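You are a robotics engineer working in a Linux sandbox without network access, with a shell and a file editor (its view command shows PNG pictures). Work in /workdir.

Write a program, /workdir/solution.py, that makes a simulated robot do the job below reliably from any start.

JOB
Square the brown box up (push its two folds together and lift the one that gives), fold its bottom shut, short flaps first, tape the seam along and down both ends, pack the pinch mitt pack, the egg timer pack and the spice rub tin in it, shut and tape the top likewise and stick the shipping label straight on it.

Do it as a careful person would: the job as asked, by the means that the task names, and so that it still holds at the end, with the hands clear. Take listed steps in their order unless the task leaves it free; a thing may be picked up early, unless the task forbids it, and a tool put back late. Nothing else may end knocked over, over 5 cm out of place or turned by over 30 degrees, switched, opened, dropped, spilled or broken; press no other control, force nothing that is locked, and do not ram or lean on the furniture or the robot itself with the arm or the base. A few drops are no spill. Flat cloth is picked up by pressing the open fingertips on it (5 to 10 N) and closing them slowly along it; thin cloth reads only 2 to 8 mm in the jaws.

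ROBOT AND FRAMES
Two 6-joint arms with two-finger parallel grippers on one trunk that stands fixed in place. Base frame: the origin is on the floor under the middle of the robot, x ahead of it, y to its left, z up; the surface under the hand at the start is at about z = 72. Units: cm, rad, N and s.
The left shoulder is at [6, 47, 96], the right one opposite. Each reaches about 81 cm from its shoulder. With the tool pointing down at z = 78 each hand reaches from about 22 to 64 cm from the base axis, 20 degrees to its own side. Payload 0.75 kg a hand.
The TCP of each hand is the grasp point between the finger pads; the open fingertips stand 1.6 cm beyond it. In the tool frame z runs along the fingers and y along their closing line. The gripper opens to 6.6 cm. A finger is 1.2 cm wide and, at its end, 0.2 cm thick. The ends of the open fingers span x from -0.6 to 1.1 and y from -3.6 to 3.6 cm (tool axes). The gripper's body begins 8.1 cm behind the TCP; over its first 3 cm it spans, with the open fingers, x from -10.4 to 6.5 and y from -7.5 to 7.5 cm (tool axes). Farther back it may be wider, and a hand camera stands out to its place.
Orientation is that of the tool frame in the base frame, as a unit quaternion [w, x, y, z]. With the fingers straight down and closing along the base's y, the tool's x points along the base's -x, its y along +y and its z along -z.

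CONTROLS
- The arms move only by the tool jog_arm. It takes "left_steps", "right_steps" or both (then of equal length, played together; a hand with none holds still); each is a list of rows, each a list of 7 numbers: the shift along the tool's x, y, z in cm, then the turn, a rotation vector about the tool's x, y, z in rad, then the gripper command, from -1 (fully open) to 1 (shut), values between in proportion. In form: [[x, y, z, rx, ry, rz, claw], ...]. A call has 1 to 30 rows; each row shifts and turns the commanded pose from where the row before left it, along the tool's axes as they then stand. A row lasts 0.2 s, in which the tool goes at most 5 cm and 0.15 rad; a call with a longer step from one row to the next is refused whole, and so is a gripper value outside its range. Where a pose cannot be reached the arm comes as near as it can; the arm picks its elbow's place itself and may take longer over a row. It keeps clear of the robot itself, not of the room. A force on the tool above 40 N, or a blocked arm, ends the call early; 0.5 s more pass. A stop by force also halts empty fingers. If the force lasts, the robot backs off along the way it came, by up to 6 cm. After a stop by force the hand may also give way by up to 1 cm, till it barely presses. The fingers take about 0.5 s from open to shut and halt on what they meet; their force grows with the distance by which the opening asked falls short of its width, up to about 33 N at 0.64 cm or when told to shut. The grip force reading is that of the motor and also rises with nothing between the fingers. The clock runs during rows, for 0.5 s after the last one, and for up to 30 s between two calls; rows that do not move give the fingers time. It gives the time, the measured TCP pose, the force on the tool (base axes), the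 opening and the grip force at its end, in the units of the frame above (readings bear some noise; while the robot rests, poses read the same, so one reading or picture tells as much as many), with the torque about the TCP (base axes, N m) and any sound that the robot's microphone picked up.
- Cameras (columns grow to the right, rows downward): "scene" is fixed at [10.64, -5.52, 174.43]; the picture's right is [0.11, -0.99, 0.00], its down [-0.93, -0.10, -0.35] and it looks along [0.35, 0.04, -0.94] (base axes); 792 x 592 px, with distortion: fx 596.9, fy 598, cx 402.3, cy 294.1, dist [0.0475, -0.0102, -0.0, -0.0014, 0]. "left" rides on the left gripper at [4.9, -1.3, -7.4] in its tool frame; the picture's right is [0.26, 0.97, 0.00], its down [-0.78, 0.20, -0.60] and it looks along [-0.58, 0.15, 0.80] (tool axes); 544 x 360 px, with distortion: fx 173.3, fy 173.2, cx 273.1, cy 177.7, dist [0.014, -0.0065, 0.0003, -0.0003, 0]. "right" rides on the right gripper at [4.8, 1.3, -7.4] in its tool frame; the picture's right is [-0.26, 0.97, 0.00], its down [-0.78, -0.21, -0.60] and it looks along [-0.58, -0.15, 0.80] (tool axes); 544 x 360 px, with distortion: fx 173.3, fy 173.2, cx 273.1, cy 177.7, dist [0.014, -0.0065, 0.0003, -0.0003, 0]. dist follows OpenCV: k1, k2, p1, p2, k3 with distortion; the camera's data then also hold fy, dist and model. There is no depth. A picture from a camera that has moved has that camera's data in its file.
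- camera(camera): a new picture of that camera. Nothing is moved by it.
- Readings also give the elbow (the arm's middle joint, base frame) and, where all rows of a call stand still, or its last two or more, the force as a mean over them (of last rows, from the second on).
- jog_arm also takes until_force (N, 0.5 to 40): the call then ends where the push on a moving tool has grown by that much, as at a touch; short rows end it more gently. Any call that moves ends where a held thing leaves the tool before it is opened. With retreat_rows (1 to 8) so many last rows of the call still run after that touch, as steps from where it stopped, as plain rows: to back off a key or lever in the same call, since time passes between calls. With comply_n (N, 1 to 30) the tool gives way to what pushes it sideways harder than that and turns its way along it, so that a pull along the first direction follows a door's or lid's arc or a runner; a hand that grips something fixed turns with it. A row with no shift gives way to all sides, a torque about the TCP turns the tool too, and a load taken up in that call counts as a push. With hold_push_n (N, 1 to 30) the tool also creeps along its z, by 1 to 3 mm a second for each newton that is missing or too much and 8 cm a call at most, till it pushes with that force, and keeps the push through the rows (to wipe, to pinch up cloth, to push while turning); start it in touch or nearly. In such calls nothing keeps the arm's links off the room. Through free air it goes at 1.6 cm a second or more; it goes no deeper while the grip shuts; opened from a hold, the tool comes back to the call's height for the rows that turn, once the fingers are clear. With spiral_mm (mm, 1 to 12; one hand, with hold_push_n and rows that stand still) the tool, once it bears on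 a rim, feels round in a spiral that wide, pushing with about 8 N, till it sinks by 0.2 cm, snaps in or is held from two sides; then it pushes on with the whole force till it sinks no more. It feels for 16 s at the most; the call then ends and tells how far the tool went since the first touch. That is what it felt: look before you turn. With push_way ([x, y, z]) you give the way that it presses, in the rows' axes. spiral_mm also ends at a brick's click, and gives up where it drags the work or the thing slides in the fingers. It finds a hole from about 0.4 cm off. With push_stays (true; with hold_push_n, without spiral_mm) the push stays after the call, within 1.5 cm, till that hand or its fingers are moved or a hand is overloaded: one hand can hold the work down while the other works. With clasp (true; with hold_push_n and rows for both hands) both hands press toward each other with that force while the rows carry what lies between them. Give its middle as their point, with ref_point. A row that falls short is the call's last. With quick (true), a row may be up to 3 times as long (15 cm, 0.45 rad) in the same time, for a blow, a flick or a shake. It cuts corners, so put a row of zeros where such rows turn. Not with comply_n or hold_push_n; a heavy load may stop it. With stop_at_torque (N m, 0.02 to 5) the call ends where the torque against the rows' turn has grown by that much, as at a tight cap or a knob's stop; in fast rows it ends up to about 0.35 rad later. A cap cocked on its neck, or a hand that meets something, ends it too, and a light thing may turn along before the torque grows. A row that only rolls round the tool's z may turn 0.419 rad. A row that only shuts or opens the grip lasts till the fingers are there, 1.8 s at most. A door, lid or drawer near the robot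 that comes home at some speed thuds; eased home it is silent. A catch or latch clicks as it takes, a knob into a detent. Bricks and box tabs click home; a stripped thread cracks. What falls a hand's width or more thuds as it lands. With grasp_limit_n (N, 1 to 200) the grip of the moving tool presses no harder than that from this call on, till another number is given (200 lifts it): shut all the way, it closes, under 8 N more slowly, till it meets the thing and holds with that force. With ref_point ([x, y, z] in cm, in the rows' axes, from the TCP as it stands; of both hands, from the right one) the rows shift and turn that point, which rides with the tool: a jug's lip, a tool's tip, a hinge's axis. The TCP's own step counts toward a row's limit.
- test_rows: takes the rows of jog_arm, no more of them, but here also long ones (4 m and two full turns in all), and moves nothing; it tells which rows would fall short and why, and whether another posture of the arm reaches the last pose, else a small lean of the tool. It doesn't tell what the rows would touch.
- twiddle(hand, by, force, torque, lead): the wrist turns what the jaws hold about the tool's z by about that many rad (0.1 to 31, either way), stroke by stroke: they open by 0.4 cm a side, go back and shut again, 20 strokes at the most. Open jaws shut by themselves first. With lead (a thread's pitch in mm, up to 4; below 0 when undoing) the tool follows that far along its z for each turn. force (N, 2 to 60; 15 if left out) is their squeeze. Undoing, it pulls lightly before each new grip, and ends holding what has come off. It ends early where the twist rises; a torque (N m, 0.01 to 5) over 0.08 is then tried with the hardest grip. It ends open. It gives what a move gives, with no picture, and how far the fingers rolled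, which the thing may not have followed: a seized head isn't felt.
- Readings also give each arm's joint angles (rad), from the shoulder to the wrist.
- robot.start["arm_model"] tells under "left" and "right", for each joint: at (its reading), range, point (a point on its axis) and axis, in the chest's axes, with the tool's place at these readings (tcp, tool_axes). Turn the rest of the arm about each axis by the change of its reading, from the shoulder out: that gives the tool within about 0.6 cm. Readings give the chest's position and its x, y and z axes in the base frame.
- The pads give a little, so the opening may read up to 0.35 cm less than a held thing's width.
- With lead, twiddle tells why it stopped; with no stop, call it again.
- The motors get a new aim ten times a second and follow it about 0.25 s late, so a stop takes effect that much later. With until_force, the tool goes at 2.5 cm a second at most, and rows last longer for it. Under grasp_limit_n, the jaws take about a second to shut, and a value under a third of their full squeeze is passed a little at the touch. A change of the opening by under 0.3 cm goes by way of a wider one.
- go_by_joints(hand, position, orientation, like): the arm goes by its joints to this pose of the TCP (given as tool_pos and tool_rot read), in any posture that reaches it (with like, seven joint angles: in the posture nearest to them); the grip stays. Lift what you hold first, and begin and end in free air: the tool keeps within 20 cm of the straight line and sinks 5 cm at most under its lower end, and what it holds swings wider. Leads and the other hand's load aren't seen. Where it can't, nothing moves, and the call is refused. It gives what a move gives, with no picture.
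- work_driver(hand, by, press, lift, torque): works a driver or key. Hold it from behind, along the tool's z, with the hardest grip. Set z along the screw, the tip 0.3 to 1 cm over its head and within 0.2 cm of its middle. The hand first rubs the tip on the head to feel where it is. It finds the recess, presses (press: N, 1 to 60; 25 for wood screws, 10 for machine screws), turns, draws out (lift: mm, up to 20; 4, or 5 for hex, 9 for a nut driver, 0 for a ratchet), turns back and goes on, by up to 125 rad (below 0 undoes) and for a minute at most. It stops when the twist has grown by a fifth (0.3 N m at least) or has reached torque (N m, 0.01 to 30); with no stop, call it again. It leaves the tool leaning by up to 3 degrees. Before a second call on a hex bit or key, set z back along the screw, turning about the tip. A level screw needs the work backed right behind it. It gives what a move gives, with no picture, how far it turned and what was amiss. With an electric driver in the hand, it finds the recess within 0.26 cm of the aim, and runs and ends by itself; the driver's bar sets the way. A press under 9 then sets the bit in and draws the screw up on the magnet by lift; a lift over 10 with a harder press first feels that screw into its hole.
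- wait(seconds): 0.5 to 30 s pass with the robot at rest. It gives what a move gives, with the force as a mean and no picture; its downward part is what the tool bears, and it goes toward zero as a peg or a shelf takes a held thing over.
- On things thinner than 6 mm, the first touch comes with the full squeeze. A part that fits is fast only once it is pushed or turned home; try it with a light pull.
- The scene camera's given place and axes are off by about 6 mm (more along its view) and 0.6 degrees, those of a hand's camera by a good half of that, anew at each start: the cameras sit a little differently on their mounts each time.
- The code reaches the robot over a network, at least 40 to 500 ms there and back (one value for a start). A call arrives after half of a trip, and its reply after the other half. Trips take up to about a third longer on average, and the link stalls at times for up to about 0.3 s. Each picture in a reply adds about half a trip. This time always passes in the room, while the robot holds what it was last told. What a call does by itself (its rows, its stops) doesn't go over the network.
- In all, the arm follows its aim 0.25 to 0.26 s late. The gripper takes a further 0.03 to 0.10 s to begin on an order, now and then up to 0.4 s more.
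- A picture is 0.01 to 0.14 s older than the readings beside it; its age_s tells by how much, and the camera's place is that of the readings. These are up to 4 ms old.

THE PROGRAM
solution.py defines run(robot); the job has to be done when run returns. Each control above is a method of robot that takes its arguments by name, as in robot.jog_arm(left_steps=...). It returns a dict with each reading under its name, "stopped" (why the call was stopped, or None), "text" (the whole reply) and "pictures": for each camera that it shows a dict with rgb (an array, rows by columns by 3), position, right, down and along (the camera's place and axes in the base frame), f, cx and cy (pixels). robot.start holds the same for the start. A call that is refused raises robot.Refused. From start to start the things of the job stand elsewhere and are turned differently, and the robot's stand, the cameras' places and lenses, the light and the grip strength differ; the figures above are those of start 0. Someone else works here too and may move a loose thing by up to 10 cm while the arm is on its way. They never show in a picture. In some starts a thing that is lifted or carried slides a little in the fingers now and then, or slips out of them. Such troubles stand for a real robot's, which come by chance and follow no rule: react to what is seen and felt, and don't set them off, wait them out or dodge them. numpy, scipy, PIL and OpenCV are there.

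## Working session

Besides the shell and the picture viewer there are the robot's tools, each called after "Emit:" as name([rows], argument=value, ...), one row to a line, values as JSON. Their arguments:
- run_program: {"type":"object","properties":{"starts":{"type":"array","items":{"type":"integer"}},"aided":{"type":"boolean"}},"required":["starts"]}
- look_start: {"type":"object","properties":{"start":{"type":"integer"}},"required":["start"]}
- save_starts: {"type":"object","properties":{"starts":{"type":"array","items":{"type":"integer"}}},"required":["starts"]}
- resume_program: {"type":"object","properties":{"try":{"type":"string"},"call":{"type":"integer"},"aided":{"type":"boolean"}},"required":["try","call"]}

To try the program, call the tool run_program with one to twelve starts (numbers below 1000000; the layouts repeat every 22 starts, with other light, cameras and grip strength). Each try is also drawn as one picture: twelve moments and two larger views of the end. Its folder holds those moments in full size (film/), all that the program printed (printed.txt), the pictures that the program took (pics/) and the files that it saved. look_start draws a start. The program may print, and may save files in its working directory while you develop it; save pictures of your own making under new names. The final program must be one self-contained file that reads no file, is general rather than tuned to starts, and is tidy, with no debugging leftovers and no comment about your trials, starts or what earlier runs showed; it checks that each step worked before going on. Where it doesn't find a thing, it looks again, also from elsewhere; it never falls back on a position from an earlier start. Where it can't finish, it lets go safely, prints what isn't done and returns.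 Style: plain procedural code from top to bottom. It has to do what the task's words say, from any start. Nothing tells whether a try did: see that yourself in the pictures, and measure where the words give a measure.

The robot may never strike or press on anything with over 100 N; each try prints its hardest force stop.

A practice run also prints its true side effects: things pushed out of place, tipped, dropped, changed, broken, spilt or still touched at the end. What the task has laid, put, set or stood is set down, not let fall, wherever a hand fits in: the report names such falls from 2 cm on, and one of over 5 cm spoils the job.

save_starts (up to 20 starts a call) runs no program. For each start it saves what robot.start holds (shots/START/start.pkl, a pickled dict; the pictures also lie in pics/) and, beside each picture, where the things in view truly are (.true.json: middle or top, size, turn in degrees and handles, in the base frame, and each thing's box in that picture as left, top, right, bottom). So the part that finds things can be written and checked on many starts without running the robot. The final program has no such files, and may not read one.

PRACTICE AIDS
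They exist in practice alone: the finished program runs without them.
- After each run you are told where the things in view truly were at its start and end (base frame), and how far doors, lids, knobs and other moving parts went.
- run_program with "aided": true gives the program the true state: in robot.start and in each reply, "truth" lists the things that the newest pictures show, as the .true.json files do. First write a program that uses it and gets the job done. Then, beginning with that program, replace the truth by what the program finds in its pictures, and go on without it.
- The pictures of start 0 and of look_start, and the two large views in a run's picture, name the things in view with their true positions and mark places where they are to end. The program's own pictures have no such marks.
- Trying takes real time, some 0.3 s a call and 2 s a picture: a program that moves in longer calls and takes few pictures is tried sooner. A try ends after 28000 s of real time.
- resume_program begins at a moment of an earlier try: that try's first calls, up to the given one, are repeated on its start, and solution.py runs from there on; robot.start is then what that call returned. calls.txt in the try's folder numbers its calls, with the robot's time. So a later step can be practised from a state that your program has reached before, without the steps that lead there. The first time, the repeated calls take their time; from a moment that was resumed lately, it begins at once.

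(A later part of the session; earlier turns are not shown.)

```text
truly, at the end (base frame, cm): brown box middle [42.2, -11.3, 72.2], turned -93.0 degrees; pinch mitt pack middle [44.3, 13.6, 74.4], turned 19.0 degrees; brown box inside top [37.7, -11.1, 80.3], turned -93.0 degrees; egg timer pack middle [40.7, 21.9, 74.2], turned 23.0 degrees; spice rub tin middle [37.2, 30.3, 74.4], turned 23.0 degrees; shipping label middle [67.0, 22.5, 79.5], turned -112.0 degrees; brown box right bottom flap middle [32.5, -30.9, 72.5], turned to -0.0 degrees (shut 90.0, open 0.0); brown box back bottom flap middle [32.3, -26.9, 73.1], turned to 0.0 degrees (shut 90.0, open 0.0); brown box right wall middle [41.2, -31.3, 72.5], turned to 2.0 degrees (shut 90.0, open 0.0); brown box back wall middle [41.4, -27.3, 73.1], turned to 178.0 degrees (shut 90.0, open 0.0); red tape gun middle [42.8, -46.3, 74.9], turned -18.0 degrees; prize tray middle [40.7, 21.9, 72.4], turned 23.0 degrees; brown box right top flap middle [50.0, -31.7, 72.5], turned to 0.1 degrees (shut 90.0, open 0.0); brown box back top flap middle [50.5, -27.7, 73.1], turned to 0.0 degrees (shut 90.0, open 0.0); brown box front bottom flap middle [33.0, -10.9, 72.2], turned to 0.0 degrees (shut 90.0, open 0.0); brown box left bottom flap middle [33.6, -6.9, 72.8], turned to 0.0 degrees (shut 90.0, open 0.0)
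truly, parts that move: brown box front bottom flap turns from 90 (shut) to 0 (open) degrees: 0 at the start, 0 to 0 on the way, 0 at the end; brown box left bottom flap turns from 90 (shut) to 0 (open) degrees: 0 at the start, 0 to 0 on the way, 0 at the end; brown box back bottom flap turns from 90 (shut) to 0 (open) degrees: 0 at the start, 0 to 0 on the way, 0 at the end; brown box left wall turns from 90 (shut) to 0 (open) degrees: 2 at the start, 2 to 2 on the way, 2 at the end; brown box back wall turns from 90 (shut) to 0 (open) degrees: 178 at the start, 178 to 178 on the way, 178 at the end; brown box right bottom flap turns from 90 (shut) to 0 (open) degrees: -0 at the start, -0 to -0 on the way, -0 at the end; brown box left top flap turns from 90 (shut) to 0 (open) degrees: 0 at the start, 0 to 0 on the way, 0 at the end; brown box right wall turns from 90 (shut) to 0 (open) degrees: 2 at the start, 2 to 2 on the way, 2 at the end
Trouble: a move was stopped: stopped in row 6 (right hand): the force on the tool passed its limit at 43 N (the readings are from after the stop); the commanded pose is now the measured one
Trouble: a move was stopped: stopped in row 7 (right hand): the force on the tool passed its limit at 44 N (the readings are from after the stop); the commanded pose is now the measured one
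Trouble: a move was stopped: stopped in row 6 (right hand): the force on the tool passed its limit at 44 N (the readings are from after the stop); the commanded pose is now the measured one
Trouble: a move was stopped: stopped in row 7 (right hand): the force on the tool passed its limit at 40 N (the readings are from after the stop); the commanded pose is now the measured one
Not done: square the box up; stand the box upside down; fold the short bottom flaps; fold the long bottom flaps; tape the bottom; turn the box on its end; stand the box upright; make room for packing; pack the spice rub tin; pack the egg timer pack; pack the pinch mitt pack; fold the short top flaps; fold the long top flaps; tape the top; peel the label off; stick the label on

start 341: the program ran to its end; ended at 1603 s after 644 calls; force stops 0; side effects: none; picture: runs/100_start341/film.png
truly, at the start (base frame, cm): brown box middle [39.1, -9.1, 72.2], turned -92.0 degrees; pinch mitt pack middle [35.9, 18.4, 74.4], turned -95.0 degrees; brown box inside top [34.7, -8.9, 80.3], turned -92.0 degrees; egg timer pack middle [44.9, 18.2, 74.2], turned -91.0 degrees; spice rub tin middle [54.1, 18.0, 74.4], turned -91.0 degrees; shipping label middle [65.0, 18.5, 79.5], turned -87.0 degrees; brown box left wall middle [39.2, -5.1, 72.8], turned to 2.0 degrees (shut 90.0, open 0.0); brown box back wall middle [38.7, -25.0, 73.1], turned to 178.0 degrees (shut 90.0, open 0.0); brown box front top flap middle [48.3, -9.3, 72.2], turned to 0.0 degrees (shut 90.0, open 0.0); brown box left top flap middle [48.0, -5.3, 72.8], turned to 0.0 degrees (shut 90.0, open 0.0); brown box front bottom flap middle [30.0, -8.8, 72.2], turned to 0.0 degrees (shut 90.0, open 0.0); brown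 box left bottom flap middle [30.5, -4.8, 72.8], turned to 0.0 degrees (shut 90.0, open 0.0); brown box back top flap middle [47.8, -25.3, 73.1], turned to 0.0 degrees (shut 90.0, open 0.0); brown box back bottom flap middle [29.6, -24.8, 73.1], turned to 0.0 degrees (shut 90.0, open 0.0); prize tray middle [44.9, 18.2, 72.4], turned -91.0 degrees; box leaflet middle [74.8, -16.5, 85.3], turned -99.0 degrees
truly, at the end (base frame, cm): brown box middle [42.5, -21.6, 77.2], turned -176.0 degrees; shipping label middle [41.7, -9.4, 82.5], turned -85.0 degrees; brown box front top flap middle [42.1, -17.6, 82.3], turned to 90.1 degrees (shut 90.0, open 0.0); brown box right top flap middle [33.7, -14.1, 81.9], turned to 90.0 degrees (shut 90.0, open 0.0); brown box right wall middle [29.7, -14.4, 77.2], turned to 89.8 degrees (shut 90.0, open 0.0); brown box back top flap middle [41.5, -9.4, 82.3], turned to 90.3 degrees (shut 90.0, open 0.0); red tape gun middle [43.2, -47.5, 74.9], turned -17.0 degrees; brown box left top flap middle [49.9, -12.9, 81.9], turned to 90.0 degrees (shut 90.0, open 0.0); prize tray middle [44.9, 18.2, 72.4], turned -91.0 degrees; brown box back wall middle [41.2, -5.3, 77.2], turned to 90.2 degrees (shut 90.0, open 0.0); brown box left wall middle [54.0, -12.6, 77.2], turned to 89.8 degrees (shut 90.0, open 0.0)
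truly, parts that move: brown box left wall turns from 90 (shut) to 0 (open) degrees: 2 at the start, 2 to 135 on the way, 89.8 at the end; brown box back wall turns from 90 (shut) to 0 (open) degrees: 178 at the start, 45 to 178 on the way, 90.2 at the end; brown box front top flap turns from 90 (shut) to 0 (open) degrees: 0 at the start, -1.9 to 90.3 on the way, 90.1 at the end; brown box left top flap turns from 90 (shut) to 0 (open) degrees: 0 at the start, 0 to 136.8 on the way, 90 at the end; brown box front bottom flap turns from 90 (shut) to 0 (open) degrees: 0 at the start, 0 to 90.3 on the way, 90 at the end; brown box left bottom flap turns from 90 (shut) to 0 (open) degrees: 0 at the start, 0 to 136 on the way, 89.7 at the end; brown box back top flap turns from 90 (shut) to 0 (open) degrees: 0 at the start, -1.5 to 90.3 on the way, 90.3 at the end; brown box back bottom flap turns from 90 (shut) to 0 (open) degrees: 0 at the start, -9.7 to 90.3 on the way, 90 at the end
The box is packed, taped and labelled.

start 342: the program ran to its end; ended at 1371 s after 590 calls; force stops 0; side effects: none; picture: runs/100_start342/film.png
truly, at the start (base frame, cm): brown box middle [47.3, -7.3, 72.2], turned -91.0 degrees; pinch mitt pack middle [34.5, 31.2, 74.4], turned -147.0 degrees; brown box inside top [42.9, -7.2, 80.3], turned -91.0 degrees; egg timer pack middle [39.9, 24.0, 74.2], turned -144.0 degrees; spice rub tin middle [45.3, 16.5, 74.4], turned -144.0 degrees; shipping label middle [63.6, 13.2, 79.5], turned -77.0 degrees; prize tray middle [39.9, 24.0, 72.4], turned -144.0 degrees; brown box left bottom flap middle [38.6, -3.1, 72.8], turned to 0.0 degrees (shut 90.0, open 0.0); brown box front bottom flap middle [38.2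, -7.1, 72.2], turned to 0.0 degrees (shut 90.0, open 0.0); brown box left wall middle [47.4, -3.2, 72.8], turned to 2.0 degrees (shut 90.0, open 0.0); brown box back bottom flap middle [38.0, -23.1, 73.1], turned to 0.0 degrees (shut 90.0, open 0.0); brown box back wall middle [47.1, -23.2, 73.1], turned to 178.0 degrees (shut 90.0, open 0.0); label feeder middle [66.1, 13.8, 75.7], turned -77.0 degrees; brown box left top flap middle [56.1, -3.4, 72.8], turned to 0.0 degrees (shut 90.0, open 0.0); brown box front top flap middle [56.5, -7.4, 72.2], turned to 0.0 degrees (shut 90.0, open 0.0)
truly, at the end (base frame, cm): brown box middle [41.5, -22.2, 77.2], turned -179.0 degrees; pinch mitt pack middle [41.4, -14.3, 78.3], turned 91.0 degrees; egg timer pack middle [41.3, -10.7, 74.1], turned -88.0 degrees; shipping label middle [63.6, 13.2, 79.5], turned -77.0 degrees; brown box front top flap middle [41.4, -18.9, 84.8], turned to 52.4 degrees (shut 90.0, open 0.0); brown box right top flap middle [33.1, -14.2, 82.1], turned to 87.2 degrees (shut 90.0, open 0.0); brown box right wall middle [29.1, -14.3, 77.2], turned to 89.8 degrees (shut 90.0, open 0.0); brown box back top flap middle [41.1, -8.8, 85.0], turned to 48.0 degrees (shut 90.0, open 0.0); red tape gun middle [39.7, -46.3, 74.9], turned -30.0 degrees; prize tray middle [39.9, 24.0, 72.4], turned -144.0 degrees; brown box left top flap middle [49.4, -13.8, 82.1], turned to 87.4 degrees (shut 90.0, open 0.0); brown box right bottom flap middle [33.2, -14.2, 72.5], turned to 89.7 degrees (shut 90.0, open 0.0); brown box front bottom flap middle [41.4, -18.1, 72.2], turned to 90.0 degrees (shut 90.0, open 0.0); brown box back wall middle [41.0, -5.8, 77.2], turned to 90.2 degrees (shut 90.0, open 0.0);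 brown box left bottom flap middle [49.4, -13.8, 72.5], turned to 89.7 degrees (shut 90.0, open 0.0)
truly, parts that move: brown box left bottom flap turns from 90 (shut) to 0 (open) degrees: 0 at the start, 0 to 136.7 on the way, 89.7 at the end; brown box front bottom flap turns from 90 (shut) to 0 (open) degrees: 0 at the start, 0 to 90.3 on the way, 90 at the end; brown box left wall turns from 90 (shut) to 0 (open) degrees: 2 at the start, 2 to 135 on the way, 89.8 at the end; brown box back bottom flap turns from 90 (shut) to 0 (open) degrees: 0 at the start, -4.9 to 90.3 on the way, 90 at the end; brown box back wall turns from 90 (shut) to 0 (open) degrees: 178 at the start, 45 to 178 on the way, 90.2 at the end; brown box left top flap turns from 90 (shut) to 0 (open) degrees: 0 at the start, 0 to 136.4 on the way, 87.4 at the end; brown box front top flap turns from 90 (shut) to 0 (open) degrees: 0 at the start, -1.9 to 89.2 on the way, 52.4 at the end; brown box back top flap turns from 90 (shut) to 0 (open) degrees: 0 at the start, -1.6 to 82 on the way, 48 at the end
Trouble: the right hand has no way to do the next step
Trouble: the right hand has no way to do the next step
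Trouble: the right hand has no way to do the next step
Trouble: the right hand has no way to do the next step
Not done: tape the top; peel the label off; stick the label on

start 346: the program ran to its end; ended at 1441 s after 635 calls; force stops 0; side effects: none; picture: runs/100_start346/film.png
truly, at the start (base frame, cm): brown box middle [37.9, -18.1, 72.2], turned -86.0 degrees; pinch mitt pack middle [37.5, 11.3, 74.4], turned -33.0 degrees; brown box inside top [33.4, -18.4, 80.3], turned -86.0 degrees; egg timer pack middle [41.9, 19.2, 74.2], turned -29.0 degrees; spice rub tin middle [46.4, 27.2, 74.4], turned -29.0 degrees; shipping label middle [68.0, 13.5, 79.5], turned -78.0 degrees; brown box left bottom flap middle [28.9, -14.7, 72.8], turned to 0.0 degrees (shut 90.0, open 0.0); brown box left wall middle [37.6, -14.1, 72.8], turned to 2.0 degrees (shut 90.0, open 0.0); brown box front bottom flap middle [28.8, -18.7, 72.2], turned to 0.0 degrees (shut 90.0, open 0.0); prize tray middle [41.9, 19.2, 72.4], turned -29.0 degrees; brown box left top flap middle [46.3, -13.5, 72.8], turned to 0.0 degrees (shut 90.0, open 0.0); brown box front top flap middle [47.0, -17.5, 72.2], turned to 0.0 degrees (shut 90.0, open 0.0); brown box back bottom flap middle [29.9, -34.7, 73.1], turned to 0.0 degrees (shut 90.0, open 0.0); brown box back wall middle [39.0, -34.1, 73.1], turned to 178.0 degrees (shut 90.0, open 0.0); brown box back top flap middle [48.1, -33.5, 73.1], turned to 0.0 degrees (shut 90.0, open 0.0); label feeder middle [70.5, 14.0, 75.7], turned -78.0 degrees
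truly, at the end (base frame, cm): brown box middle [41.9, -22.0, 77.2], turned -175.0 degrees; shipping label middle [40.7, -9.6, 82.5], turned -85.0 degrees; brown box front top flap middle [41.5, -17.9, 82.3], turned to 90.2 degrees (shut 90.0, open 0.0); brown box right top flap middle [33.1, -14.5, 81.9], turned to 90.0 degrees (shut 90.0, open 0.0); brown box right wall middle [29.0, -14.9, 77.2], turned to 89.9 degrees (shut 90.0, open 0.0); brown box back top flap middle [40.8, -9.7, 82.3], turned to 90.3 degrees (shut 90.0, open 0.0); brown box left top flap middle [49.2, -13.1, 81.9], turned to 90.0 degrees (shut 90.0, open 0.0); prize tray middle [41.9, 19.2, 72.4], turned -29.0 degrees; red tape gun middle [42.5, -56.6, 74.9], turned -11.0 degrees; brown box back wall middle [40.4, -5.6, 77.2], turned to 90.1 degrees (shut 90.0, open 0.0); brown box left wall middle [53.3, -12.7, 77.2], turned to 89.9 degrees (shut 90.0, open 0.0)
truly, parts that move: brown box left bottom flap turns from 90 (shut) to 0 (open) degrees: 0 at the start, 0 to 136.2 on the way, 89.7 at the end; brown box left wall turns from 90 (shut) to 0 (open) degrees: 2 at the start, 2 to 135 on the way, 89.9 at the end; brown box front bottom flap turns from 90 (shut) to 0 (open) degrees: 0 at the start, 0 to 90.3 on the way, 90 at the end; brown box left top flap turns from 90 (shut) to 0 (open) degrees: 0 at the start, 0 to 136.3 on the way, 90 at the end; brown box front top flap turns from 90 (shut) to 0 (open) degrees: 0 at the start, -2.2 to 90.3 on the way, 90.2 at the end; brown box back bottom flap turns from 90 (shut) to 0 (open) degrees: 0 at the start, -6.4 to 90.3 on the way, 90 at the end; brown box back wall turns from 90 (shut) to 0 (open) degrees: 178 at the start, 45 to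 178 on the way, 90.1 at the end; brown box back top flap turns from 90 (shut) to 0 (open) degrees: 0 at the start, -1.1 to 90.3 on the way, 90.3 at the end
The box is packed, taped and labelled.

start 349: the program ran to its end; ended at 1326 s after 572 calls; force stops 0; side effects: none; picture: runs/100_start349/film.png
truly, at the start (base frame, cm): brown box middle [41.3, -13.5, 72.2], turned -90.0 degrees; pinch mitt pack middle [43.0, 14.6, 74.4], turned 8.0 degrees; brown box inside top [36.8, -13.5, 80.3], turned -90.0 degrees; egg timer pack middle [41.2, 23.4, 74.2], turned 11.0 degrees; spice rub tin middle [39.4, 32.4, 74.4], turned 11.0 degrees; shipping label middle [64.7, 16.0, 79.5], turned -90.0 degrees; brown box left wall middle [41.3, -9.5, 72.8], turned to 2.0 degrees (shut 90.0, open 0.0); brown box left bottom flap middle [32.6, -9.5, 72.8], turned to 0.0 degrees (shut 90.0, open 0.0); brown box left top flap middle [50.0, -9.5, 72.8], turned to 0.0 degrees (shut 90.0, open 0.0); brown box front bottom flap middle [32.2, -13.5, 72.2], turned to 0.0 degrees (shut 90.0, open 0.0); brown box front top flap middle [50.4, -13.5, 72.2], turned to 0.0 degrees (shut 90.0, open 0.0); prize tray middle [41.2, 23.4, 72.4], turned 11.0 degrees; brown box back wall middle [41.3, -29.5, 73.1], turned to 178.0 degrees (shut 90.0, open 0.0); brown box back bottom flap middle [32.2, -29.5, 73.1], turned to 0.0 degrees (shut 90.0, open 0.0); brown box back top flap middle [50.4, -29.5, 73.1], turned to 0.0 degrees (shut 90.0, open 0.0); box leaflet middle [75.3, -16.0, 85.3], turned -90.0 degrees
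truly, at the end (base frame, cm): brown box middle [41.7, -22.2, 77.2], turned -176.0 degrees; pinch mitt pack middle [41.1, -14.6, 78.3], turned -90.0 degrees; shipping label middle [64.7, 16.0, 79.5], turned -90.0 degrees; brown box front top flap middle [41.5, -18.9, 84.8], turned to 52.9 degrees (shut 90.0, open 0.0); brown box right top flap middle [33.0, -14.7, 82.1], turned to 87.3 degrees (shut 90.0, open 0.0); brown box right wall middle [28.9, -15.0, 77.2], turned to 89.9 degrees (shut 90.0, open 0.0); brown box back top flap middle [40.7, -8.9, 85.0], turned to 48.4 degrees (shut 90.0, open 0.0); prize tray middle [41.2, 23.4, 72.4], turned 12.0 degrees; brown box left top flap middle [49.2, -13.4, 82.1], turned to 87.4 degrees (shut 90.0, open 0.0); brown box right bottom flap middle [33.0, -14.6, 72.5], turned to 89.7 degrees (shut 90.0, open 0.0); brown box front bottom flap middle [41.4, -18.1, 72.2], turned to 90.0 degrees (shut 90.0, open 0.0); brown box back wall middle [40.4, -5.9, 77.2], turned to 90.1 degrees (shut 90.0, open 0.0); brown box left bottom flap middle [49.2, -13.4, 72.5], turned to 89.7 degrees (shut 90.0, open 0.0)
truly, parts that move: brown box left wall turns from 90 (shut) to 0 (open) degrees: 2 at the start, 2 to 135 on the way, 89.9 at the end; brown box left bottom flap turns from 90 (shut) to 0 (open) degrees: 0 at the start, 0 to 136.5 on the way, 89.7 at the end; brown box left top flap turns from 90 (shut) to 0 (open) degrees: 0 at the start, 0 to 136.4 on the way, 87.4 at the end; brown box front bottom flap turns from 90 (shut) to 0 (open) degrees: 0 at the start, -0.2 to 90.3 on the way, 90 at the end; brown box front top flap turns from 90 (shut) to 0 (open) degrees: 0 at the start, -1.2 to 90 on the way, 52.9 at the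 end; brown box back wall turns from 90 (shut) to 0 (open) degrees: 178 at the start, 45 to 178 on the way, 90.1 at the end; brown box back bottom flap turns from 90 (shut) to 0 (open) degrees: 0 at the start, -8.5 to 90.3 on the way, 90 at the end; brown box back top flap turns from 90 (shut) to 0 (open) degrees: 0 at the start, -1.3 to 82.5 on the way, 48.4 at the end
Trouble: a move was stopped: stopped in row 1 (right hand): the held thing left the tool; the commanded pose is now the measured one
Trouble: the right hand has no way to do the next step
Trouble: the right hand has no way to do the next step
Trouble: the right hand has no way to do the next step
Trouble: the right hand has no way to do the next step
Not done: tape the top; peel the label off; stick the label on

start 350: the program ran to its end; ended at 260 s after 115 calls; force stops 0; side effects: none; picture: runs/100_start350/film.png
truly, at the start (base frame, cm): brown box middle [28.3, -30.8, 72.2], turned -68.0 degrees; pinch mitt pack middle [36.7, 0.6, 74.4], turned 11.0 degrees; brown box inside top [24.1, -32.5, 80.3], turned -68.0 degrees; egg timer pack middle [34.5, 9.3, 74.2], turned 14.0 degrees; spice rub tin middle [32.2, 18.2, 74.4], turned 14.0 degrees; shipping label middle [53.8, 2.1, 79.5], turned -79.0 degrees; prize tray middle [34.5, 9.3, 72.4], turned 14.0 degrees; brown box back top flap middle [42.7, -42.3, 73.1], turned to 0.0 degrees (shut 90.0, open 0.0); brown box front top flap middle [36.8, -27.5, 72.2], turned to 0.0 degrees (shut 90.0, open 0.0); brown box back wall middle [34.2, -45.7, 73.1], turned to 178.0 degrees (shut 90.0, open 0.0); brown box left top flap middle [34.9, -23.9, 72.8], turned to 0.0 degrees (shut 90.0, open 0.0); brown box left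 wall middle [26.8, -27.1, 72.8], turned to 2.0 degrees (shut 90.0, open 0.0); label feeder middle [56.3, 2.6, 75.7], turned -79.0 degrees; brown box back bottom flap middle [25.7, -49.1, 73.1], turned to 0.0 degrees (shut 90.0, open 0.0); brown box front bottom flap middle [19.8, -34.2, 72.2], turned to 0.0 degrees (shut 90.0, open 0.0); brown box left bottom flap middle [18.7, -30.3, 72.8], turned to 0.0 degrees (shut 90.0, open 0.0)
truly, at the end (base frame, cm): brown box middle [28.3, -30.8, 72.2], turned -68.0 degrees; pinch mitt pack middle [36.7, 0.6, 74.4], turned 11.0 degrees; brown box inside top [24.1, -32.5, 80.3], turned -68.0 degrees; egg timer pack middle [34.5, 9.3, 74.2], turned 14.0 degrees; spice rub tin middle [32.2, 18.2, 74.4], turned 14.0 degrees; shipping label middle [53.8, 2.1, 79.5], turned -79.0 degrees; brown box left wall middle [26.8, -27.1, 72.8], turned to 2.0 degrees (shut 90.0, open 0.0); brown box back wall middle [34.2, -45.7, 73.1], turned to 178.0 degrees (shut 90.0, open 0.0); brown box left top flap middle [34.9, -23.9, 72.8], turned to 0.0 degrees (shut 90.0, open 0.0); brown box front top flap middle [36.8, -27.5, 72.2], turned to 0.0 degrees (shut 90.0, open 0.0); brown box left bottom flap middle [18.7, -30.3, 72.8], turned to 0.0 degrees (shut 90.0, open 0.0); brown box front bottom flap middle [19.8, -34.2, 72.2], turned to 0.0 degrees (shut 90.0, open 0.0); brown box back top flap middle [42.7, -42.3, 73.1], turned to 0.0 degrees (shut 90.0, open 0.0); brown box back bottom flap middle [25.7, -49.1, 73.1], turned to 0.0 degrees (shut 90.0, open 0.0); prize tray middle [34.5, 9.3, 72.4], turned 14.0 degrees; red tape gun middle [34.4, -64.6, 74.9], turned 7.0 degrees
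truly, parts that move: brown box back top flap turns from 90 (shut) to 0 (open) degrees: 0 at the start, 0 to 0 on the way, 0 at the end; brown box front top flap turns from 90 (shut) to 0 (open) degrees: 0 at the start, 0 to 0 on the way, 0 at the end; brown box back wall turns from 90 (shut) to 0 (open) degrees: 178 at the start, 178 to 178 on the way, 178 at the end; brown box left top flap turns from 90 (shut) to 0 (open) degrees: 0 at the start, 0 to 0 on the way, 0 at the end; brown box left wall turns from 90 (shut) to 0 (open) degrees: 2 at the start, 2 to 2 on the way, 2 at the end; brown box back bottom flap turns from 90 (shut) to 0 (open) degrees: 0 at the start, 0 to 0 on the way, 0 at the end; brown box front bottom flap turns from 90 (shut) to 0 (open) degrees: 0 at the start, 0 to 0 on the way, 0 at the end; brown box left bottom flap turns from 90 (shut) to 0 (open) degrees: 0 at the start, 0 to 0 on the way, 0 at the end
Trouble: the flat box has been moved
Trouble: the flat box has been moved
Trouble: the flat box has been moved
Trouble: the flat box has been moved
Not done: square the box up; stand the box upside down; fold the short bottom flaps; fold the long bottom flaps; tape the bottom; turn the box on its end; stand the box upright; make room for packing; pack the spice rub tin; pack the egg timer pack; pack the pinch mitt pack; fold the short top flaps; fold the long top flaps; tape the top; peel the label off; stick the label on
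```

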